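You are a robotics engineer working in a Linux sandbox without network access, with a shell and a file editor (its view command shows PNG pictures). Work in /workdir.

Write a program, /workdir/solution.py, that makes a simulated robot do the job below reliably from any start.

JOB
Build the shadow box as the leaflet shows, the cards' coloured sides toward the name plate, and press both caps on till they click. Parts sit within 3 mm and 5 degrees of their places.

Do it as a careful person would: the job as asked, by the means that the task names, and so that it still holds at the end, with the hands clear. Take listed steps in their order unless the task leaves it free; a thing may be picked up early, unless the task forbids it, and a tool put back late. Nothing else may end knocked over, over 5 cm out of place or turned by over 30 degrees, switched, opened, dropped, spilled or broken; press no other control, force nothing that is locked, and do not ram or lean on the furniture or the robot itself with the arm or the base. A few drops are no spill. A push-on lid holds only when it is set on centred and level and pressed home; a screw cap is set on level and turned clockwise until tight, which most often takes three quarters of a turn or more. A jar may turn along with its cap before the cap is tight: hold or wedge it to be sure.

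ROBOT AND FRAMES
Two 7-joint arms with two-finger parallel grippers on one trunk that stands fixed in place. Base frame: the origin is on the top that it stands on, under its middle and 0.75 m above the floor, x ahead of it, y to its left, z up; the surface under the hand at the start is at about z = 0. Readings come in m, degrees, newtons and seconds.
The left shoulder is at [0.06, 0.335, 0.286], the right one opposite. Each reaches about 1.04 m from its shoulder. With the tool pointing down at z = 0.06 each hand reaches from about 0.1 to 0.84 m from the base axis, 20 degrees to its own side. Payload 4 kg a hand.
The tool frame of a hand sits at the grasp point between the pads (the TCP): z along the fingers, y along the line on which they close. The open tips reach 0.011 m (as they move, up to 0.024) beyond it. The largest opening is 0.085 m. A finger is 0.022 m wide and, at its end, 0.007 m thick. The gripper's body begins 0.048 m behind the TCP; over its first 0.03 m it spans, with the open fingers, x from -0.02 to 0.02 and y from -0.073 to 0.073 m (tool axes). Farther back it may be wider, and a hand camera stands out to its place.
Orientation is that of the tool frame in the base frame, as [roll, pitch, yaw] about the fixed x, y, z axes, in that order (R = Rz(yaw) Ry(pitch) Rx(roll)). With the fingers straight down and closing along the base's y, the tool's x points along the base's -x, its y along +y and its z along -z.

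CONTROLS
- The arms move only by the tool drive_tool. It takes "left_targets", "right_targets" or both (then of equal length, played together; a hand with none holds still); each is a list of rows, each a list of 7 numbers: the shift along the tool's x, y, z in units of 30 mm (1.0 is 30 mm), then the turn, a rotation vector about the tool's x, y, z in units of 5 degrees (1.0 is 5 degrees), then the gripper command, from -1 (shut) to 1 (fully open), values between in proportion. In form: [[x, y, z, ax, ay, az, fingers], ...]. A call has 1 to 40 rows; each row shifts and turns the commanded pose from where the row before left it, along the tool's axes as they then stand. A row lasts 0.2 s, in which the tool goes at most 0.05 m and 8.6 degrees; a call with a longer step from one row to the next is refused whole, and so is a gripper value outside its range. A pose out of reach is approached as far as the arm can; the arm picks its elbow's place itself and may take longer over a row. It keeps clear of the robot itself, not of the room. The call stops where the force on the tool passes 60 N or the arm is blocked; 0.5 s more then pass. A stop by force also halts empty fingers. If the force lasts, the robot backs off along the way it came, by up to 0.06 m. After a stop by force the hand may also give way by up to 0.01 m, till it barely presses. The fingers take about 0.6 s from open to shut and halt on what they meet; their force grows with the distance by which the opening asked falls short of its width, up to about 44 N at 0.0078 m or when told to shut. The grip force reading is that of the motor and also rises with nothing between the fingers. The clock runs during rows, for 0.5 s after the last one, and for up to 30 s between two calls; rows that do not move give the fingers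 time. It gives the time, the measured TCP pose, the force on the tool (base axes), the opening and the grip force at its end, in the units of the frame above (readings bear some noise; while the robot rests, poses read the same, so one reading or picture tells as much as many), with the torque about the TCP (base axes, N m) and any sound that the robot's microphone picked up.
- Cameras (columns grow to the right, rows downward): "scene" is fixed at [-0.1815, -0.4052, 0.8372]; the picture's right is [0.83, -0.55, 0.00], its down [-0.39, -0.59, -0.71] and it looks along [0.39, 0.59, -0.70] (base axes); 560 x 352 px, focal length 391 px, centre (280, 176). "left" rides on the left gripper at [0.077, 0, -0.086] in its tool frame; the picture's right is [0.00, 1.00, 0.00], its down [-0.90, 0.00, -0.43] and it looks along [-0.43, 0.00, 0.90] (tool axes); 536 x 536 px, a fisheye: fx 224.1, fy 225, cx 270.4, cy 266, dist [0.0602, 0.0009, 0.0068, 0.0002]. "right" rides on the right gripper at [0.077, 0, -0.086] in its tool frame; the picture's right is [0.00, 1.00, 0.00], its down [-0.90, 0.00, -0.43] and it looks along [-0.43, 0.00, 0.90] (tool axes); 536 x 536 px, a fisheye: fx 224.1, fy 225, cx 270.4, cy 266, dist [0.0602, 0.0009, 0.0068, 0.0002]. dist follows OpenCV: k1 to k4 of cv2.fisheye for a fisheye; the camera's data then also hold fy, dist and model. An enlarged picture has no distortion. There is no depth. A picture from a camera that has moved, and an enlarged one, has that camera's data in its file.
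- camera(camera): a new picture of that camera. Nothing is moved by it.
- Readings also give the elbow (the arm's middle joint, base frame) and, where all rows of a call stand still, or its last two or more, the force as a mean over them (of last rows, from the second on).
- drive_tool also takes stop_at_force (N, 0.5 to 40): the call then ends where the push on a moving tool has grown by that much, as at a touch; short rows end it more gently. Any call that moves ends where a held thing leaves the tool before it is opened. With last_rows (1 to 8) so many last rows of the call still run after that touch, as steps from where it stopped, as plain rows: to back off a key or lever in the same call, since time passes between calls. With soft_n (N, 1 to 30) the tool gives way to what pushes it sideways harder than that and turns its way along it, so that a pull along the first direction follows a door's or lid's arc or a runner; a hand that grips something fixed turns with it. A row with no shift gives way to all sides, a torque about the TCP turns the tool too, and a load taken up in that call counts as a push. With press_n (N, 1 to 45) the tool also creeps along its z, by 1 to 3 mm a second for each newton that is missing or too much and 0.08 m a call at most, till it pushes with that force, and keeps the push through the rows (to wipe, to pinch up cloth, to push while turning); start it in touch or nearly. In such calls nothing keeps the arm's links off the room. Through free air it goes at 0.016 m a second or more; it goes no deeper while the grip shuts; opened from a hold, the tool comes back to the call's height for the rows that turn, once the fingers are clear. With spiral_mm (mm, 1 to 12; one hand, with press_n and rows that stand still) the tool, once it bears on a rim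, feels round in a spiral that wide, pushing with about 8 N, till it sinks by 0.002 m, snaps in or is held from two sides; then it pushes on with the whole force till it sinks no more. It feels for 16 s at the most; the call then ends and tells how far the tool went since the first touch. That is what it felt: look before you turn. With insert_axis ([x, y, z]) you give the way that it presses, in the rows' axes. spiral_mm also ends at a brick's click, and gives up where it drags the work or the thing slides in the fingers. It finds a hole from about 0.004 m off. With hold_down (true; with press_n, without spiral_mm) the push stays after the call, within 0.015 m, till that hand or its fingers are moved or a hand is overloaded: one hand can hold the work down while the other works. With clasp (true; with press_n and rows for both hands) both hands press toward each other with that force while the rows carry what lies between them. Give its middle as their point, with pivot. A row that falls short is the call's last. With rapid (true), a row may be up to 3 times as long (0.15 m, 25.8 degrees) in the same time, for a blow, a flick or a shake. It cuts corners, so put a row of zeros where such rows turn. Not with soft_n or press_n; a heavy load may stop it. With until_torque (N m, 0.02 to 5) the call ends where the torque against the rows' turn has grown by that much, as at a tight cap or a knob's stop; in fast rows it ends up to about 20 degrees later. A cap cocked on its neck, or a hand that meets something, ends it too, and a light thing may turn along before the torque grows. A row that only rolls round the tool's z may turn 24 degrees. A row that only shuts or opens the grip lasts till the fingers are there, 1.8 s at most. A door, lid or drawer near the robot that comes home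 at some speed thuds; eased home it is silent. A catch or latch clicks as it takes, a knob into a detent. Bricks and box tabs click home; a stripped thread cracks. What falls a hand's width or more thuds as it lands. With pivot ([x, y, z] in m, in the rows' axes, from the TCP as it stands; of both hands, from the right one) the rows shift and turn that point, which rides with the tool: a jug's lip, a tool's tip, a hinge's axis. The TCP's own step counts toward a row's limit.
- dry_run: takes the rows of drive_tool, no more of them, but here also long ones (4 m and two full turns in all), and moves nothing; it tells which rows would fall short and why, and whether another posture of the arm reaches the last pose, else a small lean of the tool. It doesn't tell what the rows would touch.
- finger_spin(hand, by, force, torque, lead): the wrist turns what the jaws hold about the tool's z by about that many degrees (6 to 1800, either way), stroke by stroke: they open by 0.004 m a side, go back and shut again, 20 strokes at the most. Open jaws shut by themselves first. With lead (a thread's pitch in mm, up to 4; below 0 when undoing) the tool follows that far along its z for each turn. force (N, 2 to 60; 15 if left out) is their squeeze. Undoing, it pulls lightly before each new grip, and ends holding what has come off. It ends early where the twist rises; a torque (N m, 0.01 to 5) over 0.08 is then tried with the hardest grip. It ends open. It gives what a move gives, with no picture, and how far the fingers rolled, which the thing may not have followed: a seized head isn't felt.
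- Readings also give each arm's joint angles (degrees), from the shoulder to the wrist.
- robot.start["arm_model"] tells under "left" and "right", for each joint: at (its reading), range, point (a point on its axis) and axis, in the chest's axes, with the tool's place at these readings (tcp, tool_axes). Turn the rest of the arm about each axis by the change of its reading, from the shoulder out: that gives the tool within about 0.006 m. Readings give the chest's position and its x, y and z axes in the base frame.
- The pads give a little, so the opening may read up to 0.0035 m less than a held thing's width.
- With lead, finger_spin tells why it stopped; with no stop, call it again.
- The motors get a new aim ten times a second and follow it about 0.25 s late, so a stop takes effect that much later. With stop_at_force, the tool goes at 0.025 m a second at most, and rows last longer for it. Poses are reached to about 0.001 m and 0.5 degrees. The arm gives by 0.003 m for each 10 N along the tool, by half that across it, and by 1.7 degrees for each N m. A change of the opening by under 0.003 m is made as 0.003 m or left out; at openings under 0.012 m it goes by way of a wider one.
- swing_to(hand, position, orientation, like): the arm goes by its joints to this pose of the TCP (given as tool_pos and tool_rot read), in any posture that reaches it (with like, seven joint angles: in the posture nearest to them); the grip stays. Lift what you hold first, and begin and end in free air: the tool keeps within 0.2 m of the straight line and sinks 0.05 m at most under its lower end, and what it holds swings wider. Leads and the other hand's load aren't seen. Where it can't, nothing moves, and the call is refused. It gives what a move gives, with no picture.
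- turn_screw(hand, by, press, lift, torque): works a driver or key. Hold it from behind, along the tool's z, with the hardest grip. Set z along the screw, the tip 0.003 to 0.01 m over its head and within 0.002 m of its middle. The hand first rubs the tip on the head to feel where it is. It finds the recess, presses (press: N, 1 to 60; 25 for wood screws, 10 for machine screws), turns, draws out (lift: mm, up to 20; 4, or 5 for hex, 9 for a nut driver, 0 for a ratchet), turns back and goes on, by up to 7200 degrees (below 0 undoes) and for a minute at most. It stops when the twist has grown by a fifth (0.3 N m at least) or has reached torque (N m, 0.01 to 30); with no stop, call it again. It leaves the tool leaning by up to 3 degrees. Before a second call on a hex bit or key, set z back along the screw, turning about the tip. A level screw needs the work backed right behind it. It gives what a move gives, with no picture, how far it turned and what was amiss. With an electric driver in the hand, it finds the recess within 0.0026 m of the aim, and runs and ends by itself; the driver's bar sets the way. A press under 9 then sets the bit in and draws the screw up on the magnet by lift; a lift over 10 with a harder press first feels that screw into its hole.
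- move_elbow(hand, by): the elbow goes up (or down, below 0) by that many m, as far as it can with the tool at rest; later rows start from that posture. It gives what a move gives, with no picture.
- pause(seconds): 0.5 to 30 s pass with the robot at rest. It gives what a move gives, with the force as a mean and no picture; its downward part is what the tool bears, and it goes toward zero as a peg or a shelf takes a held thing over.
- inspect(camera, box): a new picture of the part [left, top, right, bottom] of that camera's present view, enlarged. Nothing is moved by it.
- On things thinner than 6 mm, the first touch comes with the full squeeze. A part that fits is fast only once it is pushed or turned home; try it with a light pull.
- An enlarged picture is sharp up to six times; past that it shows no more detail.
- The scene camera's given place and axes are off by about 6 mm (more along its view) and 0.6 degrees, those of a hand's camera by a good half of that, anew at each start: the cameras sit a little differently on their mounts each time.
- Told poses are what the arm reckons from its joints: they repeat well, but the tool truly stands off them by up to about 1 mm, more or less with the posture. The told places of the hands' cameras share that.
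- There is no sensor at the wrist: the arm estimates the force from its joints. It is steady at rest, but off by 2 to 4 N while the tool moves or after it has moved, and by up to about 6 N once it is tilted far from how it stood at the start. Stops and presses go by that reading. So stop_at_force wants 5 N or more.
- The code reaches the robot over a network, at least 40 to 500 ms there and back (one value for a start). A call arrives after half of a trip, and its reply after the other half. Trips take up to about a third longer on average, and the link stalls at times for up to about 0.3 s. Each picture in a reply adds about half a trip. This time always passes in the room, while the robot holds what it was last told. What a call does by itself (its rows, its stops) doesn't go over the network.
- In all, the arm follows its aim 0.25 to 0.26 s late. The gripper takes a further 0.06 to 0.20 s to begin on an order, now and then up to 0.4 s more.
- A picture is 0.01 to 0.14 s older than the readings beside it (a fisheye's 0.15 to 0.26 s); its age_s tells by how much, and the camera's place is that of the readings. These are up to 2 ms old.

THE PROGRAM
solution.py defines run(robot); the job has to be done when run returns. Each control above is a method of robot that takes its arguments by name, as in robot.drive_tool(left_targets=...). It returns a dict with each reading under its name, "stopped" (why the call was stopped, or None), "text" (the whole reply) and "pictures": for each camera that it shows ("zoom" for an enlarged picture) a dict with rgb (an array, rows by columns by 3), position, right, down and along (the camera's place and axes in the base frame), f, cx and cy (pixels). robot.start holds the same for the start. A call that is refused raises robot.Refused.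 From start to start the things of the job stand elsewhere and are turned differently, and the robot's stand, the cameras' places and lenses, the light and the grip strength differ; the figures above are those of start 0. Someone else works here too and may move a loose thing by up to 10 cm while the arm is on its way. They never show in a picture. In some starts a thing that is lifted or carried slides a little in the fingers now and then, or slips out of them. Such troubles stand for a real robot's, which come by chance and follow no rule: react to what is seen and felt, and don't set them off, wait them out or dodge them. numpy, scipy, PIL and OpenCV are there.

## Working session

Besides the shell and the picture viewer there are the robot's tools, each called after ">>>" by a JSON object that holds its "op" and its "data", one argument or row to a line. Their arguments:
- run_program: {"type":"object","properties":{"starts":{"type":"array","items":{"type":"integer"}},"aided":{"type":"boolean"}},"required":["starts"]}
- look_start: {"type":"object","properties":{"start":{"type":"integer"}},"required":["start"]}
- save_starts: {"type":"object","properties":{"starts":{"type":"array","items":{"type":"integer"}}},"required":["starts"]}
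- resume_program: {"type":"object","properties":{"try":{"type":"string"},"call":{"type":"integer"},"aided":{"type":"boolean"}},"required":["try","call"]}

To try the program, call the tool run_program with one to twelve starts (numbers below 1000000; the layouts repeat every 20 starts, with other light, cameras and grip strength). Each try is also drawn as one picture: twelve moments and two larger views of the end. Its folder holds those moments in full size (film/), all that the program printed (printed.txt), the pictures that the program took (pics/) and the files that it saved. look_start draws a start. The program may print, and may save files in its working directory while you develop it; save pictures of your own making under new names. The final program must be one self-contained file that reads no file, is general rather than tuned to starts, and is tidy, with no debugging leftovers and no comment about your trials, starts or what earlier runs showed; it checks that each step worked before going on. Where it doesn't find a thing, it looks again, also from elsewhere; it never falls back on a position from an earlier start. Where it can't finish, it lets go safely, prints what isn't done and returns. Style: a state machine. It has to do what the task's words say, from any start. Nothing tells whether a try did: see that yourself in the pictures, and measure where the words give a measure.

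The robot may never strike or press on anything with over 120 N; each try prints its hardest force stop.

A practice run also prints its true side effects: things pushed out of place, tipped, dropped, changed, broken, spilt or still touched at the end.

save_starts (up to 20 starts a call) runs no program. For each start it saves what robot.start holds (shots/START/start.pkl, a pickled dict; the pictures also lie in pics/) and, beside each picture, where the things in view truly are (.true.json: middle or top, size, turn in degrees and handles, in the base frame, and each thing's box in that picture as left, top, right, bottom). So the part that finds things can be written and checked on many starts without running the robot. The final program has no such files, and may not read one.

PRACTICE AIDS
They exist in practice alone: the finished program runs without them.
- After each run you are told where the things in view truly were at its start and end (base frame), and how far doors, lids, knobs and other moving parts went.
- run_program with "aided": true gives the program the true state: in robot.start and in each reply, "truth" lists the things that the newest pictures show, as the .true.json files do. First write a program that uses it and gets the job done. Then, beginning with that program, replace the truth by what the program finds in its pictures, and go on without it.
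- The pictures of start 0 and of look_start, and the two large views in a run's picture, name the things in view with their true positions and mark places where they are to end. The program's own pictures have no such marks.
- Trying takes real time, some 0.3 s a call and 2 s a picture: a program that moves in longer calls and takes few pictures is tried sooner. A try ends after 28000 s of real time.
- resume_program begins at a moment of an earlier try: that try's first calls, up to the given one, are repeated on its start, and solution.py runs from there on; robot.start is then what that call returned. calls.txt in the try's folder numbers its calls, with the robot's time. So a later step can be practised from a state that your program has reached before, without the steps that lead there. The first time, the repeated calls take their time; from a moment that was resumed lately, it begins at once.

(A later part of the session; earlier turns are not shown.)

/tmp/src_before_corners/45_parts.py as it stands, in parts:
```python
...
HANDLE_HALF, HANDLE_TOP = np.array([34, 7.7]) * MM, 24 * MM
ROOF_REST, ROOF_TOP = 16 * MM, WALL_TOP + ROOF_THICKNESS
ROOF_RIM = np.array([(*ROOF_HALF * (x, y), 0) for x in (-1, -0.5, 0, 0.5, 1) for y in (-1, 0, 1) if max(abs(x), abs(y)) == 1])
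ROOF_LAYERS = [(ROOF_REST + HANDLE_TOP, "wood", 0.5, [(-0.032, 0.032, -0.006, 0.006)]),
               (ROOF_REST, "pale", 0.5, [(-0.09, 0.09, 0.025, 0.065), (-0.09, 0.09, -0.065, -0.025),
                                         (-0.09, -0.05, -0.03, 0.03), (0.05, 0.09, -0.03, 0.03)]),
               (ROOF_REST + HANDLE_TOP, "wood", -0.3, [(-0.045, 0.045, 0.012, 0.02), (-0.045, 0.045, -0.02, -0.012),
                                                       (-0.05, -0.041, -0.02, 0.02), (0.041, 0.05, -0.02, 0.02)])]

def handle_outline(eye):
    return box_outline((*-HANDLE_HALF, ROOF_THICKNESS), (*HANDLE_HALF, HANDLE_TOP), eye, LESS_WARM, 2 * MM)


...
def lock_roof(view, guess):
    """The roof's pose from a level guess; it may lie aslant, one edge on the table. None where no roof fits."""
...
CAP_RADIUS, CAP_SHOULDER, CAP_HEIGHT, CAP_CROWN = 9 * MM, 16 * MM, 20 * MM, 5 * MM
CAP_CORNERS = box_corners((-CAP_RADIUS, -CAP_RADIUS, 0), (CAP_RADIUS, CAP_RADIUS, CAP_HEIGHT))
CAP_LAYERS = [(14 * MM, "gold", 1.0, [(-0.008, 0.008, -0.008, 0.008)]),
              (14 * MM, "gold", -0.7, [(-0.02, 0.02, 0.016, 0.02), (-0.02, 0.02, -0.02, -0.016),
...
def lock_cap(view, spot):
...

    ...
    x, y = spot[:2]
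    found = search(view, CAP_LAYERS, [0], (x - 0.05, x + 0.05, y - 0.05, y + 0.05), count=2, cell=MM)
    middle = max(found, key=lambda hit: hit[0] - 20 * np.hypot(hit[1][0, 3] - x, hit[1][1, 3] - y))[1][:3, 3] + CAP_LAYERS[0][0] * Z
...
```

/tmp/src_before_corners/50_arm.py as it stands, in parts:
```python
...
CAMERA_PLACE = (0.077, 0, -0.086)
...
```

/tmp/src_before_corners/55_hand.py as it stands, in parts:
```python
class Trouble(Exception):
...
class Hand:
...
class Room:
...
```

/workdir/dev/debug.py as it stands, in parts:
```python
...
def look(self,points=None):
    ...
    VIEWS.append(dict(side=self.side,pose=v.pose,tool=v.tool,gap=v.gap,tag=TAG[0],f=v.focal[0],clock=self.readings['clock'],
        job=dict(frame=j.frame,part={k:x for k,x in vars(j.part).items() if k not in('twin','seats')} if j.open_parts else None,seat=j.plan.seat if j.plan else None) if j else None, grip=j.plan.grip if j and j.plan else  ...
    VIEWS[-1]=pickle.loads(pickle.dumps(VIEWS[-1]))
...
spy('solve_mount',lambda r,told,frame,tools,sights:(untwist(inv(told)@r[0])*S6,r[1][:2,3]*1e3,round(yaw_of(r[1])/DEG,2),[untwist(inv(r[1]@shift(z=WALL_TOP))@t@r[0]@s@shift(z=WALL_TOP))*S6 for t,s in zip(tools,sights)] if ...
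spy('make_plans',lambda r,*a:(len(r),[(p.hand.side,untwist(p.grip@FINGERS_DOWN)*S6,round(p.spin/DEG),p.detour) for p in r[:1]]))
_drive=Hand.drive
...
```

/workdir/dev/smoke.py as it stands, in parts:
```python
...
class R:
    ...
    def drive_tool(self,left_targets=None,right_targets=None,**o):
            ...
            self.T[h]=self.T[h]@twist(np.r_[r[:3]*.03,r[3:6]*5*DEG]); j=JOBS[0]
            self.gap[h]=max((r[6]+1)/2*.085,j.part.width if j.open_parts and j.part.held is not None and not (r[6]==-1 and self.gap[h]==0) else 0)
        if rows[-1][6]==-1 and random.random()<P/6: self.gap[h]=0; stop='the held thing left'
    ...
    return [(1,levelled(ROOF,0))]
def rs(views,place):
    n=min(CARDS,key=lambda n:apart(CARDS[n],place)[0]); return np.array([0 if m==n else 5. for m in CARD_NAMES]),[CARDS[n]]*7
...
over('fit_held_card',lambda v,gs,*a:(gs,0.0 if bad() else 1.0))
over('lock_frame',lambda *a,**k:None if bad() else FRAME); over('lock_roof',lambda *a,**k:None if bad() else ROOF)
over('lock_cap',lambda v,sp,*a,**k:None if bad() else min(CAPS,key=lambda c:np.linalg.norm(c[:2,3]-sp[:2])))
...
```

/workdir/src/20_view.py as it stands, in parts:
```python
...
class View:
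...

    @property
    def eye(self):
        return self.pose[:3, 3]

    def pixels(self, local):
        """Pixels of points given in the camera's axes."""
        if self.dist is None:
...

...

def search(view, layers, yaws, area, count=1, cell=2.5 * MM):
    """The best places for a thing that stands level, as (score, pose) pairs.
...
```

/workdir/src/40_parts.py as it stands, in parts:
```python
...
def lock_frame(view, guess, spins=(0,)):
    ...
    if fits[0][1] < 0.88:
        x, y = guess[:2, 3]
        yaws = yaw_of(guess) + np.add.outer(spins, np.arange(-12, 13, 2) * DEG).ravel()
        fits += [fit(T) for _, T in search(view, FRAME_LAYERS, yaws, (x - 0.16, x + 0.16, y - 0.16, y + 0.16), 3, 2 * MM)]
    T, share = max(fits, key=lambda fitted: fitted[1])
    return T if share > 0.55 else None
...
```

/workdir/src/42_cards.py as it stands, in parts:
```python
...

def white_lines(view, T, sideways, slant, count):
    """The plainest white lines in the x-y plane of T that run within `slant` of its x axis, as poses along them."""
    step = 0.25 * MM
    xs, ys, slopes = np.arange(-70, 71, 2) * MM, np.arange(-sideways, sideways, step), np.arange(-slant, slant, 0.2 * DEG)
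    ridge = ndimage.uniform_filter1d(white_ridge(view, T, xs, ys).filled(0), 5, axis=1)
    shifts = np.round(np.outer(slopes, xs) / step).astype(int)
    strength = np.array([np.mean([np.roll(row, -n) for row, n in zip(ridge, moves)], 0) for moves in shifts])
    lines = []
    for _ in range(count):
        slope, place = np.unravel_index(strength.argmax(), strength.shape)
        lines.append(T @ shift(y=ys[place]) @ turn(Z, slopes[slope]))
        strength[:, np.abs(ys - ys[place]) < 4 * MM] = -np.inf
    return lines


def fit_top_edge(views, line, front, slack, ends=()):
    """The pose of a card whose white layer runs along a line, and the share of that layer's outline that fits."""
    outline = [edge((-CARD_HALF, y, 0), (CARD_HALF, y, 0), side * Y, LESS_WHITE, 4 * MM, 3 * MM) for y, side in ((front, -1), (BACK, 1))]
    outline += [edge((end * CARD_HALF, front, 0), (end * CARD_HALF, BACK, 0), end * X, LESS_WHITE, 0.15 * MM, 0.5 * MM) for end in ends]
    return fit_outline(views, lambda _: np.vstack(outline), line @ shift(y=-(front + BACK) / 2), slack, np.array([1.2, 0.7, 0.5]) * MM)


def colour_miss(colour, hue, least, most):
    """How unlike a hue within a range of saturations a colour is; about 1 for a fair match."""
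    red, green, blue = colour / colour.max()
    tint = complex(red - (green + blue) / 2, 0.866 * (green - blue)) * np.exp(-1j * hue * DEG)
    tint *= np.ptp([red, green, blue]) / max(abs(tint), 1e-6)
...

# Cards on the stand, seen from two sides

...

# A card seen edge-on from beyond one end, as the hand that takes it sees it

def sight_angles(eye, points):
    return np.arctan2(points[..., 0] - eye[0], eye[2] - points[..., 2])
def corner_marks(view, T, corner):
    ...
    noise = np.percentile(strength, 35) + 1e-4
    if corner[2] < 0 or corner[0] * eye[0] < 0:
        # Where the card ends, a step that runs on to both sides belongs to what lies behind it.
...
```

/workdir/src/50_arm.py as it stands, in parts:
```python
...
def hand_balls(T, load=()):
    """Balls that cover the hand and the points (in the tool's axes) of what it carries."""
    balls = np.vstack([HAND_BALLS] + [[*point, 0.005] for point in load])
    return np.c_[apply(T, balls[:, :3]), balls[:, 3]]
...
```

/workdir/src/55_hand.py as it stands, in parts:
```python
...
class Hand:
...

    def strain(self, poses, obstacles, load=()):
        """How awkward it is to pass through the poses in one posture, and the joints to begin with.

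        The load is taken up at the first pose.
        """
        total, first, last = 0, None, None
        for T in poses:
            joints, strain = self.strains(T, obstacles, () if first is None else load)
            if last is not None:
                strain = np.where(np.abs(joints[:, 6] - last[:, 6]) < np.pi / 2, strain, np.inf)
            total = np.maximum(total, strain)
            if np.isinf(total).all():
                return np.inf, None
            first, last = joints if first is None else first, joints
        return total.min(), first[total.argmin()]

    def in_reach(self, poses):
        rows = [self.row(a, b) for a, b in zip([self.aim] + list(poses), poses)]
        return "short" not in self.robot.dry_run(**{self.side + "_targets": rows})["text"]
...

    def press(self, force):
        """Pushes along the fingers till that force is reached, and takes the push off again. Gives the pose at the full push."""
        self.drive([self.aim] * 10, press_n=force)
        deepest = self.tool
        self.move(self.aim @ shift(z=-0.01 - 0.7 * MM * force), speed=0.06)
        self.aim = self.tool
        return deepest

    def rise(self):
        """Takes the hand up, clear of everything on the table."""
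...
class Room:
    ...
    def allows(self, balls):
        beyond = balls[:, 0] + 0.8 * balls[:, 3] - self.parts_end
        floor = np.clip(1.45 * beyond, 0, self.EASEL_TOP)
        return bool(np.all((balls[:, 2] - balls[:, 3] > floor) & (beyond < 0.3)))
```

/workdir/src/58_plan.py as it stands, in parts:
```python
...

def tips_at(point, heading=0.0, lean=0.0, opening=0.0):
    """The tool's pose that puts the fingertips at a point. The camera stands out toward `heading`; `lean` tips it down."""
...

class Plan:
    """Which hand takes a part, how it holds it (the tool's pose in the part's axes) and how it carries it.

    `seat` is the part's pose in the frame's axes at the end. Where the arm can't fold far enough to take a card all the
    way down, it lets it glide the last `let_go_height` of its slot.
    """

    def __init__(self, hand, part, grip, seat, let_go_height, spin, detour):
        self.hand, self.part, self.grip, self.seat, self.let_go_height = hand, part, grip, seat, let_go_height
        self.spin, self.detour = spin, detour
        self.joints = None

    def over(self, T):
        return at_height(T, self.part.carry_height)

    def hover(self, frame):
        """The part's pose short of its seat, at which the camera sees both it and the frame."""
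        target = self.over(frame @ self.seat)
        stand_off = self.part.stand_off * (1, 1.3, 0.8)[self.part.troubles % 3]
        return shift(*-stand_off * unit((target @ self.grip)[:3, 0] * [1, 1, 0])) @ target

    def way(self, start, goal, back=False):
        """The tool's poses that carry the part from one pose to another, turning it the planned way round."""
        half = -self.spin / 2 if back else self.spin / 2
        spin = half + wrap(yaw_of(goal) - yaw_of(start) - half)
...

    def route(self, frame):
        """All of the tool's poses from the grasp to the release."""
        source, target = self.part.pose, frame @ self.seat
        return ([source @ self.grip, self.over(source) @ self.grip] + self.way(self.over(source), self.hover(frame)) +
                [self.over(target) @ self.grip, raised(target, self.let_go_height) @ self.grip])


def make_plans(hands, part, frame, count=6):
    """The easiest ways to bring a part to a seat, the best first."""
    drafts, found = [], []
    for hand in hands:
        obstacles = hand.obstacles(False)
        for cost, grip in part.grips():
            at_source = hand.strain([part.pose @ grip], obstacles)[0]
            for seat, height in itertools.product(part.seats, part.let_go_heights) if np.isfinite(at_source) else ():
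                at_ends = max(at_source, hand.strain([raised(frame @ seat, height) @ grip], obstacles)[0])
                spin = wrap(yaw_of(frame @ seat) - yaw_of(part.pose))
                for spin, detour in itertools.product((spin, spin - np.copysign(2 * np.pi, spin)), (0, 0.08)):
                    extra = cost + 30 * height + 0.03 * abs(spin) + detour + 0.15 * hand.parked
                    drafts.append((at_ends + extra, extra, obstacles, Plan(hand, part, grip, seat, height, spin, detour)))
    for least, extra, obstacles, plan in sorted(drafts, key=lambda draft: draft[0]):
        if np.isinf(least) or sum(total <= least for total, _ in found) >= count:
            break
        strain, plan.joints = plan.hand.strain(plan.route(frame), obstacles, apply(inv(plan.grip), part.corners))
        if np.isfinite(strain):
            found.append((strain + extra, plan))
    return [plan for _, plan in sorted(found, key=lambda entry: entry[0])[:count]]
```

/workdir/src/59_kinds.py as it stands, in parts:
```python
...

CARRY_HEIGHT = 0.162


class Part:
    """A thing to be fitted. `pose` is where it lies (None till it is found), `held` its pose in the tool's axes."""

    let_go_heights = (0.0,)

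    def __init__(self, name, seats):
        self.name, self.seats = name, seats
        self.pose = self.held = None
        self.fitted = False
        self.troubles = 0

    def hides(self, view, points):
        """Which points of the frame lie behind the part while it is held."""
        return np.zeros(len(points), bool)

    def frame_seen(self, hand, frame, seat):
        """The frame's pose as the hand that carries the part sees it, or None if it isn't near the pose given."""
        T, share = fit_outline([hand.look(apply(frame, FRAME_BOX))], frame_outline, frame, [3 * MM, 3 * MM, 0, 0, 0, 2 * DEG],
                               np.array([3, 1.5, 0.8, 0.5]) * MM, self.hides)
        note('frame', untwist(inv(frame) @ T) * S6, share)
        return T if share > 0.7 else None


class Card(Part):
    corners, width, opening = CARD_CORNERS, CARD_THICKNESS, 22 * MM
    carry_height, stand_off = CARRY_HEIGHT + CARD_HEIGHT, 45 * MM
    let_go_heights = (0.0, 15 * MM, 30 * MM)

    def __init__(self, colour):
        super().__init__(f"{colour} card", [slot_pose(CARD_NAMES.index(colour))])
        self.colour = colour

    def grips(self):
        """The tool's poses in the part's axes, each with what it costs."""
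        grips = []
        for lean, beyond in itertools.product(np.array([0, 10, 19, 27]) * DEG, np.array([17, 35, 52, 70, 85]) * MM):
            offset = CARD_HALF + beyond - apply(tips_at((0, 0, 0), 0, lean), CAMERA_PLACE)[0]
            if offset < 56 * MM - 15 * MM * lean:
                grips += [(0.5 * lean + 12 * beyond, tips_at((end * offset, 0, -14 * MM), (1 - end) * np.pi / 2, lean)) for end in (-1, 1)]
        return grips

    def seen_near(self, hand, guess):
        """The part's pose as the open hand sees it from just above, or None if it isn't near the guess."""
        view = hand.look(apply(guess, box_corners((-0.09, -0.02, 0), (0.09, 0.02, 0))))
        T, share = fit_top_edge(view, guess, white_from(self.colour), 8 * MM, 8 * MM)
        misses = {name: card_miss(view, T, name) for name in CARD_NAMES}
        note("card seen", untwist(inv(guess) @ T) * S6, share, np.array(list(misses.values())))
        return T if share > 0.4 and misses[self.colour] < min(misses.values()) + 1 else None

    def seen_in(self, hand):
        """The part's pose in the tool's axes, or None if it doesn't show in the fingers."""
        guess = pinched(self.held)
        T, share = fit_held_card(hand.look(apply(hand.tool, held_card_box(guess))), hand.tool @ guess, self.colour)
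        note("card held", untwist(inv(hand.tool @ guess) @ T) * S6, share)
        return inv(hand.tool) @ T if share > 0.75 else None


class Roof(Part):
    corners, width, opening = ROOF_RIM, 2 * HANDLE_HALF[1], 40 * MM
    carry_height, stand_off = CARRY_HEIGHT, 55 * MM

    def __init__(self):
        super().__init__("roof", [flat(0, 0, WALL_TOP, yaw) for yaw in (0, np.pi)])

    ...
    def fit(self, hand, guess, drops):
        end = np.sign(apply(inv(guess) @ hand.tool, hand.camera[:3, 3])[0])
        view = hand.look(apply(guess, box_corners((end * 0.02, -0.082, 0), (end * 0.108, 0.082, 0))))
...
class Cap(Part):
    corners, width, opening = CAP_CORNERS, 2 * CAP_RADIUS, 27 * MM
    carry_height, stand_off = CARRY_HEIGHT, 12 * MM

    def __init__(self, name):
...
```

```bash
cd /workdir; sed -n '/def held_card_box/,/def pinched/p;/def fit_top_edge/,/def colour_miss/p' /tmp/src_before_corners/40_parts.py; grep -h "card held" runs/015_*/log.txt | head -60
```

```text
def fit_top_edge(view, guess, front, sideways, lengthways):
    """Finds a card's top edge near `guess`, at the same height and slope. Gives its pose and the share that fits."""
    step, middle = 0.25 * MM, (front + BACK) / 2
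    eye = apply(inv(guess), view.eye)
    ends = [end for end in (-1, 1) if end * eye[0] < CARD_HALF - lengthways]
    xs = np.arange(-CARD_HALF - lengthways - 3 * MM, CARD_HALF + lengthways + 3 * MM, 2 * step)
    ys = np.arange(-sideways - 9 * MM, sideways + 9 * MM, step)
    points = apply(guess, np.dstack([*np.meshgrid(xs, ys, indexing="ij"), np.zeros((len(xs), len(ys)))]))
    seen = view.shows(points) & (np.isin(np.sign(xs), ends) | (np.abs(xs) < CARD_HALF - lengthways))[:, None]
    white = ndimage.uniform_filter1d(view.sample(view.project(points), view.image[..., 3]), 5, axis=1)
    flank = int((BACK - middle + 0.8 * MM) / step)
    ridge = np.clip(white - np.maximum(np.roll(white, flank, 1), np.roll(white, -flank, 1)), -10, 60) * seen
    rows, tried = np.arange(len(xs))[:, None], []
    for slope in np.arange(-3, 3.1, 0.2) * DEG:
        columns = np.clip(np.arange(len(ys)) + np.round(slope * xs / step).astype(int)[:, None], 0, len(ys) - 1)
        strength = np.where(np.abs(ys - middle) <= sideways, ridge[rows, columns].sum(0), -np.inf)
        tried.append((strength.max(), slope, strength.argmax(), columns))
    _, slope, best, columns = max(tried, key=lambda trial: trial[0])
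    line, line_seen = ridge[rows[:, 0], columns[:, best]], seen[rows[:, 0], columns[:, best]]
    if line_seen.sum() < 40:
        return guess, 0.0
    line = np.minimum(line, np.median(line[line_seen])) - 0.5 * np.median(line[line_seen]) * line_seen
    slides = np.arange(-lengthways, lengthways + step, step)
    slide = slides[np.argmax([line[np.abs(xs - s) < CARD_HALF].sum() - 1000 * abs(s) for s in slides])]
    start = guess @ shift(y=ys[best] - middle) @ turn(Z, slope) @ shift(x=slide)
    outline = np.vstack([white_strip(-CARD_HALF * X, CARD_HALF * X, front)] +
                        [strip_end(end * CARD_HALF * X, end * X, front, LESS_WHITE) for end in ends])
    return fit_outline([view], lambda _: outline, start, [2 * MM, MM, 0, 0, 0, DEG], np.array([1.2, 0.7, 0.5]) * MM)


def colour_miss(colour, hue, least, most):
def held_card_box(held):
    """The points, in the tool's axes, that a picture for `fit_held_card` has to show."""
    end = np.sign(held[0, 0])
    return np.vstack([apply(held, (end * (CARD_HALF + 0.025), 0, -CARD_HEIGHT)), (0.014, 0, finger_reach(0))])


def card_outline(eye, front):
    """A card seen nearly edge-on from beyond one end: its silhouette, the line between its layers and its top corner."""
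    half, corner = BACK + 0.05 * MM, np.copysign(CARD_HALF, eye[0]) * X
    edges = [box_outline((-CARD_HALF, -half, -CARD_HEIGHT), (CARD_HALF, half, 0), eye, ANY_STEP, 2 * MM)]
    edges[0][edges[0][:, 1] > 0, 9:] = DARKER
    if front == 0:
        edges.append(edge(corner, -corner, -Y, LESS_WHITE, 2 * MM))
    if abs(eye[0]) > CARD_HALF:
        edges.append(edge(corner - BACK * Y, corner + BACK * Y, unit(corner), ANY_STEP, 0.1 * MM, 0.4 * MM))
        if front == 0:
            edges.append(edge(corner, corner - CARD_HEIGHT * Z, -Y, LESS_WHITE, 3 * MM))
    return np.vstack(edges)


def pinched(held):
card held [ 0.81 -0.12  1.02 -0.08 -0.54  0.02] 1.0
card held [-0.09 -0.01  0.7  -0.07 -0.09  0.07] 0.9939759036144579
card held [-0.07 -0.03  1.3  -0.12 -0.49  0.04] 0.9955357142857143
card held [-0.05  0.04  0.4  -0.1  -0.06  0.07] 0.9910313901345291
card held [ 0.81 -0.07  0.66 -0.08 -0.45  0.06] 1.0
card held [ 0.01  0.07  0.72 -0.13 -0.46  0.16] 0.9272727272727272
card held [ 0.28 -0.11  1.82  0.01 -1.75 -0.06] 0.949748743718593
card held [-0.43 -0.48 -2.97  0.05  2.46 -0.37] 0.8235294117647058
card held [ 0.8  -0.04  0.49 -0.1  -0.49  0.07] 0.9909502262443439
card held [ 0.05 -0.23 -0.65 -0.11  0.36 -0.12] 0.9819004524886877
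card held [ 2.81 -0.3  -0.22  0.08 -1.06 -0.13] 0.9847715736040609
card held [ 0.11 -0.35  0.95  0.04 -0.86 -0.13] 0.9693877551020408
card held [ 0.21  0.    0.89 -0.1  -0.51  0.06] 0.9864253393665159
card held [-0.01  0.14  0.7  -0.12 -0.46  0.2 ] 0.9363636363636364
card held [-0.43  0.31  1.4  -0.08  0.7  -0.17] 1.0
card held [ 0.68  0.22  2.06  0.2   3.37 -0.24] 0.8736842105263158
card held [ 0.05  0.26 -0.28  0.05 -0.68 -0.15] 1.0
card held [ 0.03  0.34  0.36 -0.03  0.12 -0.19] 0.8789473684210526
card held [ 0.34  0.34  0.75 -0.11  0.6  -0.21] 1.0
card held [ 0.04  0.37 -0.14 -0.06 -0.14 -0.2 ] 0.9469387755102041
card held [ 0.94  0.31  1.23 -0.    2.79 -0.22] 0.4959677419354839
card held [ 1.08  0.31  1.12  0.01  2.87 -0.21] 0.49193548387096775
card held [23.28  0.24  0.29  0.    0.18 -0.19] 0.6486486486486487
card held [ 0.9   0.33  1.16  0.01  2.76 -0.23] 0.4959677419354839
card held [ 6.89  0.28  2.14  0.02  5.93 -0.2 ] 0.5175097276264592
card held [-0.4  -0.12  0.97  0.03 -0.58 -0.12] 1.0
card held [-0.1  -0.02  0.55  0.02  0.11 -0.05] 0.9583333333333334
card held [-0.07  0.08  1.76  0.02  1.05 -0.15] 1.0
card held [ 0.14  0.01  1.42  0.05  0.75 -0.12] 0.9791666666666666
card held [ 0.11 -0.01  0.34  0.09  0.31 -0.04] 1.0
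card held [ 0.07 -0.    0.5   0.07  0.05 -0.04] 0.9838709677419355
card held [-4.86  0.15  0.47 -0.14 -1.4  -0.03] 0.8947368421052632
card held [-3.06  0.41  0.87 -0.2   1.06 -0.07] 0.8303030303030303
card held [ 0.53  0.14  0.95 -0.12  1.   -0.03] 0.7772020725388601
card held [ 3.58 -0.07  2.74 -0.01  4.46  0.01] 0.788659793814433
card held [ 1.06  0.1  -0.97  0.02 -1.58 -0.16] 0.9141414141414141
card held [-0.16  0.05  1.14 -0.38  0.93 -0.07] 0.9238578680203046
card held [-0.12  0.01  0.35  0.01  0.31 -0.04] 1.0
card held [-0.01  0.06  0.01 -0.13  0.01 -0.08] 0.9591836734693877
card held [-0.09  0.02  1.81  0.08  0.97 -0.14] 0.9842105263157894
card held [ 0.09 -0.22  1.21  0.03  0.75  0.06] 0.9788359788359788
card held [-0.18  0.03  0.64  0.07  0.34 -0.06] 0.9959677419354839
card held [ 0.08  0.02  0.63  0.01  0.11 -0.05] 1.0
card held [-0.3   0.23 -0.53 -0.09  2.28  0.11] 0.8764705882352941
card held [ 0.04  0.19 -0.24 -0.1   0.24  0.08] 0.9181286549707602
card held [-0.06  0.21  0.22 -0.17 -0.19  0.09] 0.8529411764705882
card held [-0.33  0.3   1.37 -0.29  0.15  0.1 ] 0.9704142011834319
card held [-0.2   0.16  0.34 -0.2  -0.33  0.04] 0.8647058823529412
card held [ 0.07  0.3   0.66 -0.24 -0.29  0.16] 0.9761904761904762
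card held [-0.06  0.17  0.35 -0.21 -0.27  0.05] 0.8757396449704142
card held [-0.02  0.34  0.7  -0.39 -0.48  0.19] 0.8165680473372781
card held [-0.01  0.15  0.29 -0.17 -0.11  0.05] 0.9644970414201184
card held [-0.07  0.27  0.7  -0.07 -0.33  0.15] 0.9526627218934911
card held [-0.28  0.13  0.56 -0.11 -0.73  0.03] 0.863905325443787
card held [ 0.07  0.2  -0.08 -0.25  0.29  0.04] 0.9112426035502958
card held [-0.08  0.18  0.35 -0.15 -0.13  0.05] 0.8630952380952381
card held [ 0.08  0.3   0.66 -0.15 -0.3   0.16] 0.8809523809523809
card held [-0.64  0.1  -0.28 -0.12 -2.07 -0.01] 1.0
card held [ 0.05  0.35  0.63 -0.16  0.33 -0.2 ] 1.0
card held [-0.14  0.07 -1.04 -0.26  0.26  0.  ] 1.0
```

```bash
cd /workdir; python - <<'E'
import re
def sub(path,old,new):
    s=open(path).read(); assert s.count(old)==1,(path,old,s.count(old)); open(path,'w').write(s.replace(old,new))
def between(path,a,b,new):
    s=open(path).read(); i=s.index(a); j=s.index(b,i) if b else len(s); open(path,'w').write(s[:i]+new+s[j:])
P='src/42_cards.py'
between(P,'def white_lines','def colour_miss','''def white_lines(view, T, sideways, slant, count):
    """The plainest white lines in the x-y plane of T that run within `slant` of its x axis, as poses along them."""
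    step = 0.25 * MM
    xs, slopes = np.arange(-70, 71, 2) * MM, np.arange(-slant, slant, 0.2 * DEG)
    ys = np.arange(-sideways - xs[-1] * slant, sideways + xs[-1] * slant, step)
    ridge = ndimage.uniform_filter1d(white_ridge(view, T, xs, ys).filled(0), 5, axis=1)
    shifts = np.round(np.outer(slopes, xs) / step).astype(int)
    strength = np.array([np.mean([np.roll(row, -n) for row, n in zip(ridge, moves)], 0) for moves in shifts])
    strength[:, np.abs(ys) > sideways] = -np.inf
    lines = []
    for _ in range(count):
        slope, place = np.unravel_index(strength.argmax(), strength.shape)
        lines.append(T @ shift(y=ys[place]) @ turn(Z, slopes[slope]))
        strength[:, np.abs(ys - ys[place]) < 4 * MM] = -np.inf
    return lines


def fit_top_edge(view, line, front):
    """The pose of a card whose white layer runs along a line, and the share of that layer's outline that fits."""
    outline = np.vstack([edge((-CARD_HALF, y, 0), (CARD_HALF, y, 0), side * Y, LESS_WHITE, 3 * MM, 6 * MM)
                         for y, side in ((front, -1), (BACK, 1))])
    return fit_outline([view], lambda _: outline, line @ shift(y=-(front + BACK) / 2), [0, MM, 0, 0, 0, DEG],
                       np.array([1.2, 0.7, 0.5]) * MM)


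''')
between(P,'# Cards on the stand, seen from two sides','# A card seen edge-on','''def read_card(views, guess, sideways):
    """Traces the top edge near a guess in the first view.

    Gives for each of the leaflet's cards how unlike it that card looks, and its pose if it is that one.
    """
    line = white_lines(views[0], guess, sideways, 3 * DEG, 1)[0]
    fits, readings = {front: fit_top_edge(views[0], line, front) for front in (0.0, -BACK)}, {}
    for name in CARD_NAMES:
        T, share = fits[white_from(name)]
        miss = np.average([card_miss(view, T, name) for view in views], weights=[view.focal[0] for view in views])
        readings[name] = miss + 4 * ramp(share, 0.6, 0.2), T
    return readings


# Cards on the stand, seen from two sides

def standing_cards(views, stand):
    """The poses of the cards whose top edges show in both views, whichever way they face."""
    cards, xs = [], np.arange(-135, 135, 0.5) * MM
    for first, second in itertools.product(*(white_lines(view, stand, 0.165, 12 * DEG, 12) for view in views)):
        normal = np.cross(first[:3, 0], first[:3, 3] - views[0].eye)
        rays = apply(second, np.outer((-CARD_HALF, CARD_HALF), X)) - views[1].eye
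        ends = views[1].eye + rays * ((views[0].eye - views[1].eye) @ normal / (rays @ normal))[:, None]
        if np.all((ends[:, 2] > STAND_TOP - 0.02) & (ends[:, 2] < STAND_TOP + 0.045)):
            along = unit(ends[1] - ends[0])
            across = unit(np.cross(Z, along))
            line = pose(np.column_stack([along, across, np.cross(along, across)]), ends.mean(0))
            white = np.ma.array([white_ridge(view, line, xs, np.array([-0.4, 0, 0.4]) * MM).max(1) > 20 for view in views])
            fit = ndimage.uniform_filter1d((white - 0.5).filled(0).sum(0), np.sum(np.abs(xs) < CARD_HALF), mode="constant")
            T = line @ shift(x=xs[fit.argmax()])
            if white[:, np.abs(xs - xs[fit.argmax()]) < CARD_HALF].mean(1).filled(0).min() > 0.6:
                cards.append(levelled(T, STAND_TOP) if in_stand(T) else leaning(views, T))
    return cards


def in_stand(T):
    """Whether a card's top edge is as high as it is when the card stands in a slot of the stand."""
    return np.abs(apply(T, CARD_CORNERS[1::2])[:, 2] - STAND_TOP).max() < 8 * MM


def leaning(views, T):
    """The pose of a card that doesn't stand in its slot, turned about its top edge till its ends show where they should."""
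    ends = np.vstack([edge((x, 0, -0.005), (x, 0, -0.075), unit(x * X), ANY_STEP) for x in (-CARD_HALF, CARD_HALF)])

    def evidence(angle):
        return np.mean([find_edges(view, T @ turn(X, angle), ends, 1.2 * MM, 5)[2] for view in views]) + 0.15 * (angle == 0)

    return T @ turn(X, max(np.arange(-30, 31) * DEG, key=evidence))


''')
sub(P,'''def sight_angles(eye, points):''','''def corners_from(eye):
    """A card's bottom and top corners at the end that is nearer to the eye, and the top corner at its far end."""
    end = np.copysign(CARD_HALF, eye[0])
    return np.array([(end, 0, -CARD_HEIGHT), (end, 0, 0), (-end, 0, 0)])


def sight_angles(eye, points):''')
sub(P,'if corner[2] < 0 or corner[0] * eye[0] < 0:','if corner[2] < 0 or (eye[0] - corner[0]) * corner[0] < 0:')
sub(P,'''def card_outline(eye, front):
    """A card's silhouette and the line between its layers."""
    half, corner = BACK + 0.05 * MM, np.copysign(CARD_HALF, eye[0]) * X
    edges = [box_outline((-CARD_HALF, -half, -CARD_HEIGHT), (CARD_HALF, half, 0), eye, ANY_STEP, 2 * MM)]
    edges[0][edges[0][:, 1] > 0, 9:] = DARKER
    if front == 0:
        edges += [edge(corner, -corner, -Y, LESS_WHITE, 2 * MM), edge(corner, corner - CARD_HEIGHT * Z, -Y, LESS_WHITE, 3 * MM)]
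    return np.vstack(edges)
''','''def fit_sides(view, guess, front):
    """Moves a card out of its plane till its two sides and the line between its layers fit. Gives the pose and the share."""
    def outline(eye):
        half, (bottom, near, far) = BACK + 0.05 * MM, corners_from(eye)
        sides = box_outline((-CARD_HALF, -half, -CARD_HEIGHT), (CARD_HALF, half, 0), eye, ANY_STEP, 2 * MM)
        sides[sides[:, 1] > 0, 9:] = DARKER
        layers = [edge(near, end, -Y, LESS_WHITE, 2.5 * MM) for end in (far, bottom) if front == 0]
        return np.vstack([sides[sides[:, 4] == 0]] + layers)

    return fit_outline([view], outline, guess, [0, 0.5 * MM, 0, 0.7 * DEG, 0, 0.7 * DEG], np.array([1.0, 0.6, 0.4]) * MM)
''')

P='src/45_parts.py'
between(P,'ROOF_LAYERS =','def handle_outline','''

def roof_layers(rest):
    """The looks of the roof where it rests at that height."""
    return [(rest + HANDLE_TOP, "wood", 0.5, [(-0.032, 0.032, -0.006, 0.006)]),
            (rest, "pale", 0.5, [(-0.09, 0.09, 0.025, 0.065), (-0.09, 0.09, -0.065, -0.025),
                                 (-0.09, -0.05, -0.03, 0.03), (0.05, 0.09, -0.03, 0.03)]),
            (rest + HANDLE_TOP, "wood", -0.3, [(-0.045, 0.045, 0.012, 0.02), (-0.045, 0.045, -0.02, -0.012),
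                                               (-0.05, -0.041, -0.02, 0.02), (0.041, 0.05, -0.02, 0.02)])]


''')
sub(P,'''    x, y = guess[:2, 3]
    yaws = yaw_of(guess) + np.arange(-20, 21, 2) * DEG
    level = raised(search(view, ROOF_LAYERS, yaws, (x - 0.14, x + 0.14, y - 0.14, y + 0.14), cell=1.5 * MM)[0][1], ROOF_REST)
''','''    yaws, rest = yaw_of(guess) + np.arange(-20, 21, 2) * DEG, guess[2, 3]
    level = raised(search(view, roof_layers(rest), yaws, around(guess, 0.14), cell=1.5 * MM)[0][1], rest)
''')
sub(P,'found = search(view, CAP_LAYERS, [0], (x - 0.05, x + 0.05, y - 0.05, y + 0.05), count=2, cell=MM)','found = search(view, CAP_LAYERS, [0], around(shift(x, y), 0.05), count=2, cell=MM)')
P='src/40_parts.py'
sub(P,"        x, y = guess[:2, 3]\n","")
sub(P,"(x - 0.16, x + 0.16, y - 0.16, y + 0.16)","around(guess, 0.16)")
P='src/20_view.py'
sub(P,"def search(view,",'''def around(T, half):
    return T[0, 3] - half, T[0, 3] + half, T[1, 3] - half, T[1, 3] + half


def search(view,''')

P='src/50_arm.py'
sub(P,'''    """Balls that cover the hand and the points (in the tool's axes) of what it carries."""
    balls = np.vstack([HAND_BALLS] + [[*point, 0.005] for point in load])''','''    """Balls that cover the hand, and the points (in the tool's axes) of what it carries, which need less room."""
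    balls = np.vstack([HAND_BALLS] + [[*point, -0.01] for point in load])''')
P='src/55_hand.py'
between(P,'    def strain(self','    def in_reach','''    def strain(self, poses, obstacles, load=()):
        """How awkward it is to pass through the poses with little swinging of the elbow, and the joints to begin with.

        The load is taken up at the first pose.
        """
        swivels = self.kinematics.SWIVELS
        first, total = self.strains(poses[0], obstacles, ())
        last = first
        for T in poses[1:]:
            if np.isinf(total).all():
                break
            joints, strain = self.strains(T, obstacles, load)
            steps = total + 8 * np.subtract.outer(swivels, swivels) ** 2
            steps[np.abs(np.subtract.outer(joints[:, 6], last[:, 6])) > np.pi / 2] = np.inf
            first, last, total = first[steps.argmin(1)], joints, np.maximum(steps.min(1), strain)
        return total.min(), first[total.argmin()] if np.isfinite(total.min()) else None

''')
sub(P,'''    @property
    def gap(self):''','''    @property
    def eye(self):
        return apply(self.tool, self.camera[:3, 3])

    @property
    def gap(self):''')
sub(P,'''        return bool(np.all((balls[:, 2] - balls[:, 3] > floor) & (beyond < 0.3)))''','''        return bool(np.all((balls[:, 2] - balls[:, 3] > floor) & (beyond < 0.3)))''')
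sub(P,'''        beyond = balls[:, 0] + 0.8 * balls[:, 3] - self.parts_end''','''        beyond = balls[:, 0] + 0.8 * np.abs(balls[:, 3]) - self.parts_end''')

P='src/58_plan.py'
between(P,'class Plan:','    def way(','''class Plan:
    """Which hand takes a part, how it holds it (the tool's pose in the part's axes) and how it carries it.

    `seat` is the part's pose in the frame's axes at the end. Where the arm can't fold far enough to take a card all the
    way down, it lets it glide the last `let_go_height` of its slot.
    """

    def __init__(self, hand, part, grip, seat, let_go_height, spin, detour, stand_off):
        self.hand, self.part, self.grip, self.seat, self.let_go_height = hand, part, grip, seat, let_go_height
        self.spin, self.detour, self.stand_off = spin, detour, stand_off
        self.key = hand.side, grip.tobytes(), let_go_height
        self.joints = None

    def over(self, T, up=Z):
        """The part's pose when it is lifted from T till it passes over everything."""
        return shift(*up / up[2] * (CARRY_HEIGHT - apply(T, self.part.corners)[:, 2].min())) @ T

    def hover(self, frame):
        """The part's pose short of its seat, at which the camera sees both it and the frame."""
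        target = self.over(frame @ self.seat)
        stand_off = self.stand_off * (1, 0.85, 0.7)[self.part.troubles % 3]
        return shift(*-stand_off * unit((target @ self.grip)[:3, 0] * [1, 1, 0])) @ target

''')
between(P,'    def route(',None,'''    def route(self, frame):
        """All of the tool's poses from the grasp to the release."""
        source, lifted, target = self.part.pose, self.over(self.part.pose, self.part.up), frame @ self.seat
        return ([source @ self.grip, lifted @ self.grip] + self.way(lifted, self.hover(frame)) +
                [self.over(target) @ self.grip, raised(target, self.let_go_height) @ self.grip])


def draft_plans(hand, part, frame):
    """The plans whose two ends the hand reaches, each with the strain there and what it costs besides."""
    obstacles = hand.obstacles(False)
    for cost, grip in part.grips():
        at_source = hand.strain([part.pose @ grip], obstacles)[0]
        for seat, height in itertools.product(part.seats, part.let_go_heights) if np.isfinite(at_source) else ():
            at_ends = max(at_source, hand.strain([raised(frame @ seat, height) @ grip], obstacles)[0])
            short = wrap(yaw_of(frame @ seat) - yaw_of(part.pose))
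            spins = (short, short - np.copysign(2 * np.pi, short)) if np.isfinite(at_ends) else ()
            for spin, detour, stand_off in itertools.product(spins, (0, 0.08), part.stand_offs):
                extra = 30 * height + 0.03 * abs(spin) + detour + 20 * (part.stand_offs[0] - stand_off) + 0.15 * hand.parked
                yield at_ends, cost + extra, Plan(hand, part, grip, seat, height, spin, detour, stand_off)


def make_plans(hands, part, frame, count=6):
    """The easiest ways to bring a part to a seat, the best first, leaving out those that the arm has refused."""
    drafts, found = [draft for hand in hands for draft in draft_plans(hand, part, frame)], {}
    for at_ends, cost, plan in sorted(drafts, key=lambda draft: draft[0] + draft[1]):
        if sum(total <= at_ends + cost for total, _ in found.values()) >= count:
            break
        to_beat = found.get(plan.key, (np.inf,))[0]
        if at_ends + cost < to_beat and plan.key not in part.refused:
            load = apply(inv(plan.grip), part.corners)
            strain, plan.joints = plan.hand.strain(plan.route(frame), plan.hand.obstacles(False), load)
            if strain + cost < to_beat:
                found[plan.key] = strain + cost, plan
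    return [plan for _, plan in sorted(found.values(), key=lambda entry: entry[0])[:count]]
''')
sub(P,'''def tips_at(''','''CARRY_HEIGHT = 0.162


def tips_at(''')

P='src/59_kinds.py'
between(P,'CARRY_HEIGHT = 0.162','    def hides(self','''class Part:
    """A thing to be fitted. `pose` is where it lies (None till it is found), `held` its pose in the tool's axes."""

    let_go_heights = (0.0,)

    def __init__(self, name, seats):
        self.name, self.seats = name, seats
        self.pose = self.held = None
        self.fitted = False
        self.troubles = 0
        self.refused = set()

    @property
    def up(self):
        """The way along which the fingers come to the part and lift it."""
        return self.pose[:3, 2]

    def lift(self, height):
        return shift(*height * self.up)

    def sits(self, seen, target):
        """Whether the part, seen at a pose, sits in its place."""
        distance, angle = apart(seen, target)
        return distance < 3 * MM and angle < 3 * DEG

''')
between(P,'class Card(Part):','class Roof(Part):','''class Card(Part):
    corners, width, opening, loose = CARD_CORNERS, CARD_THICKNESS, 22 * MM, 12 * MM
    stand_offs, let_go_heights = (45 * MM, 24 * MM), (0.0, 15 * MM, 30 * MM, 60 * MM)

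    def __init__(self, colour):
        super().__init__(f"{colour} card", [slot_pose(CARD_NAMES.index(colour))])
        self.colour = colour

    def grips(self):
        """The tool's poses in the part's axes, each with what it costs. The camera looks on from beyond one end."""
        grips, depth = [], 14 * MM if abs(self.pose[2, 1]) < 0.15 else 9 * MM
        for lean, beyond in itertools.product(np.array([0, 10, 19, 27]) * DEG, np.array([25, 42, 60, 75, 88]) * MM):
            offset = CARD_HALF + beyond - apply(tips_at((0, 0, 0), 0, lean), CAMERA_PLACE)[0]
            if offset < 56 * MM - 15 * MM * lean:
                grips += [(0.5 * lean + 12 * beyond, tips_at((end * offset, 0, -depth), (1 - end) * np.pi / 2, lean)) for end in (-1, 1)]
        return grips

    def trace(self, hand, guess, first, slack):
        """Finds the card by its top edge and by its top corners, from the first given on."""
        view = hand.look(apply(guess, box_corners((-0.095, -0.02, 0), (0.095, 0.02, 0))))
        readings = read_card([view], guess, 8 * MM)
        miss, T = readings[self.colour]
        note("card read", untwist(inv(guess) @ T) * S6, np.array([m for m, _ in readings.values()]))
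        if miss > min(3, 1 + min(miss for miss, _ in readings.values())):
            return None
        corners = corners_from(apply(inv(T), view.eye))[first:]
        T, found = fit_corners([view] * len(corners), T, corners, slack)
        note("card seen", untwist(inv(guess) @ T) * S6, found)
        return T if found.any() else None

    def seen_near(self, hand, guess):
        """The part's pose as the open hand sees it from just above, or None if it isn't near the guess."""
        return self.trace(hand, guess, 1, (5 * MM, 1 * MM, 0.5 * DEG))

    def seen_placed(self, hand, target):
        """The same, for a part that has been let go over its place."""
        return self.trace(hand, target, 2, (0.5 * MM, 6 * MM, 0.2 * DEG))

    def measure(self, hand, guess, first, slack):
        """Fits the held card to two close views, by its sides and by its corners, from the first given on."""
        corners, front = corners_from(apply(inv(guess), hand.eye)), white_from(self.colour)
        near = hand.look(np.vstack([apply(guess, corners[0] * [1.3, 1, 1]), apply(hand.tool, (0.014, 0, finger_reach(0)))]))
        far = hand.look(apply(guess, corners[2:]))
        pads = apply(inv(guess) @ hand.tool, (0, 0, finger_reach(0) - 7 * MM))
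        T, found = fit_corners([near, near, far][first:], fit_sides(near, guess, front)[0], corners[first:], slack, pads)
        T, share = fit_sides(near, T, front)
        note("card held", untwist(shift(*-pads) @ inv(guess) @ T @ shift(*pads)) * S6, found, share,
             "bottom", (apply(inv(guess) @ T, corners[0]) - corners[0]) * 1e3)
        return inv(hand.tool) @ T if share > 0.5 else None

    def seen_in(self, hand):
        """The part's pose in the tool's axes, or None if it doesn't show in the fingers."""
        return self.measure(hand, hand.tool @ pinched(self.held), 0, (1 * MM, 5 * MM, 4 * DEG))

    def seen_lowered(self, hand):
        """The same, for a part that has been lowered into the frame."""
        return self.measure(hand, hand.tool @ self.held, 1, (0.5 * MM, 1.5 * MM, 5 * DEG))


''')
sub(P,'''    corners, width, opening = ROOF_RIM, 2 * HANDLE_HALF[1], 40 * MM
    carry_height, stand_off = CARRY_HEIGHT, 55 * MM
''','''    corners, width, opening, loose = ROOF_RIM, 2 * HANDLE_HALF[1], 40 * MM, 40 * MM
    stand_offs = (55 * MM, 42 * MM)
''')
sub(P,"end = np.sign(apply(inv(guess) @ hand.tool, hand.camera[:3, 3])[0])","end = np.copysign(1, apply(inv(guess), hand.eye)[0])")
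sub(P,'''    def seen_in(self, hand):
        T = self.fit(hand, hand.tool @ self.held, (0, 5, 10))
        return None if T is None else inv(hand.tool) @ T
''','''    def seen_placed(self, hand, target):
        return self.fit(hand, target, (0, -8, -16))

    def seen_in(self, hand):
        T = self.fit(hand, hand.tool @ self.held, (0, 5, 10))
        return None if T is None else inv(hand.tool) @ T

    seen_lowered = seen_in
''')
sub(P,'''    corners, width, opening = CAP_CORNERS, 2 * CAP_RADIUS, 27 * MM
    carry_height, stand_off = CARRY_HEIGHT, 12 * MM
''','''    corners, width, opening, loose = CAP_CORNERS, 2 * CAP_RADIUS, 27 * MM, 27 * MM
    stand_offs, up = (12 * MM,), Z
''')
sub(P,'''    def seen_in(self, hand):
        guess = hand.tool @ self.held
''','''    seen_placed = seen_near

    def sits(self, seen, target):
        x, y, z = seen[:3, 3] - target[:3, 3]
        return np.hypot(x, y) < 3 * MM and z < 6 * MM and tilt_of(seen) < 15 * DEG

    def seen_in(self, hand):
        guess = hand.tool @ self.held
''')
E
cat > src/60_job.py <<'E'


# ------------------------------------------------------------------ the job

TABLE = (0.05, 0.6, -0.6, 0.65)
PATIENCE = 7
LOOKOUTS = [(0.3, -0.27), (0.27, 0.0), (0.32, 0.3), (0.3, -0.45), (0.3, 0.5)]


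class Job:
    """The state machine. Each state is a method that gives the next state, or raises Trouble."""

    def __init__(self, robot):
        self.robot, self.room, readings = robot, Room(), dict(robot.start)
        self.hands = left, right = [Hand(robot, side, readings, self.room) for side in ("left", "right")]
        left.other, right.other = right, left
        self.cards, self.roof = [Card(name) for name in CARD_NAMES], Roof()
        self.caps = first, second = Cap("first cap"), Cap("second cap")
        first.twin, second.twin = second, first
        self.frame = self.stand = self.plan = None
        self.stand_places = {}
        self.at_seat = False

    @property
    def open_parts(self):
        return [part for part in (*self.cards, self.roof, *self.caps) if not part.fitted]

    @property
    def part(self):
        return self.open_parts[0]

    @property
    def target(self):
        return self.frame @ self.plan.seat

    @property
    def holding(self):
        return self.part.held is not None and self.plan.hand.gap > self.part.width / 2

    def run(self):
        state = self.next_part
        while state is not None:
            try:
                step(state)
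                state = state()
            except (Trouble, self.robot.Refused) as trouble:
                note(traceback.format_exc())
                state = self.setback(trouble, self.draw_back if self.holding else self.look_again)
        self.wind_up()

    def setback(self, reason, remedy):
        """Gives the state that mends a failed step, or None once the part has failed too often."""
        print(f"{self.part.name}: {reason}")
        self.part.troubles += 1
        return remedy if self.part.troubles <= PATIENCE else None

    def next_part(self):
        if not self.open_parts:
            return None
        if self.frame is None:
            return self.find_frame
        if not all(hand.calibrated for hand in self.hands):
            return self.calibrate
        if self.part.pose is None:
            return {Card: self.find_cards, Roof: self.find_roof, Cap: self.find_caps}[type(self.part)]
        return self.reach

    # Finding things

    def watch(self, spot, distance, sight=-Z, spread=25 * DEG):
        """Brings a hand to where its camera sees a spot, that of the spot's side if it can. Gives the hand, or None."""
        for hand in self.hands[::1 if spot[1] > 0.15 else -1]:
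            hand.other.park()
            with contextlib.suppress(Trouble):
                hand.visit(hand.vantages(spot, distance, sight, spread))
                return hand
        return None

    def overviews(self, first):
        """Brings a hand to one lookout after another, beginning with the nearest to y = first. Yields the hand and the spot."""
        for x, y in sorted(LOOKOUTS, key=lambda spot: abs(spot[1] - first)):
            spot = np.array([x, y, 0.0])
            hand = self.watch(spot, 0.5)
            if hand is not None:
                yield hand, spot

    def find_frame(self):
        for hand, _ in self.overviews(0.0):
            for _, guess in search(hand.look(), FRAME_LAYERS, np.arange(0, 360, 4) * DEG, TABLE, count=3):
                seen = lock_frame(hand.look(apply(guess, FRAME_BOX * [1.15, 1.15, 1])), guess, (0, np.pi))
                if seen is not None:
                    self.frame = levelled(seen, 0)
                    return self.next_part
        raise Trouble("the frame is nowhere to be seen")

    def calibrate(self):
        """Looks at the frame from several sides, and finds from that how the camera sits on the hand."""
        hand = min(self.hands, key=lambda hand: (hand.calibrated, hand.parked))
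        hand.other.park()
        tools, sightings = [], []
        for sight in ((0, 0, -1), (0.3, 0, -1), (-0.15, 0.3, -1), (-0.15, -0.3, -1)):
            places = hand.vantages(self.frame[:3, 3] + WALL_TOP * Z, 0.27, np.array(sight), 15 * DEG)
            places.sort(key=lambda T: sum(apart(T, tool)[1] < 65 * DEG for tool in tools))
            with contextlib.suppress(Trouble):
                hand.visit(places)
                seen = lock_frame(hand.look(apply(self.frame, FRAME_BOX)), self.frame)
                if seen is not None:
                    tools.append(hand.tool)
                    sightings.append(inv(hand.tool @ hand.camera) @ seen)
                    hand.camera, self.frame = solve_mount(hand.told_camera, self.frame, tools, sightings)
        if len(tools) < 3:
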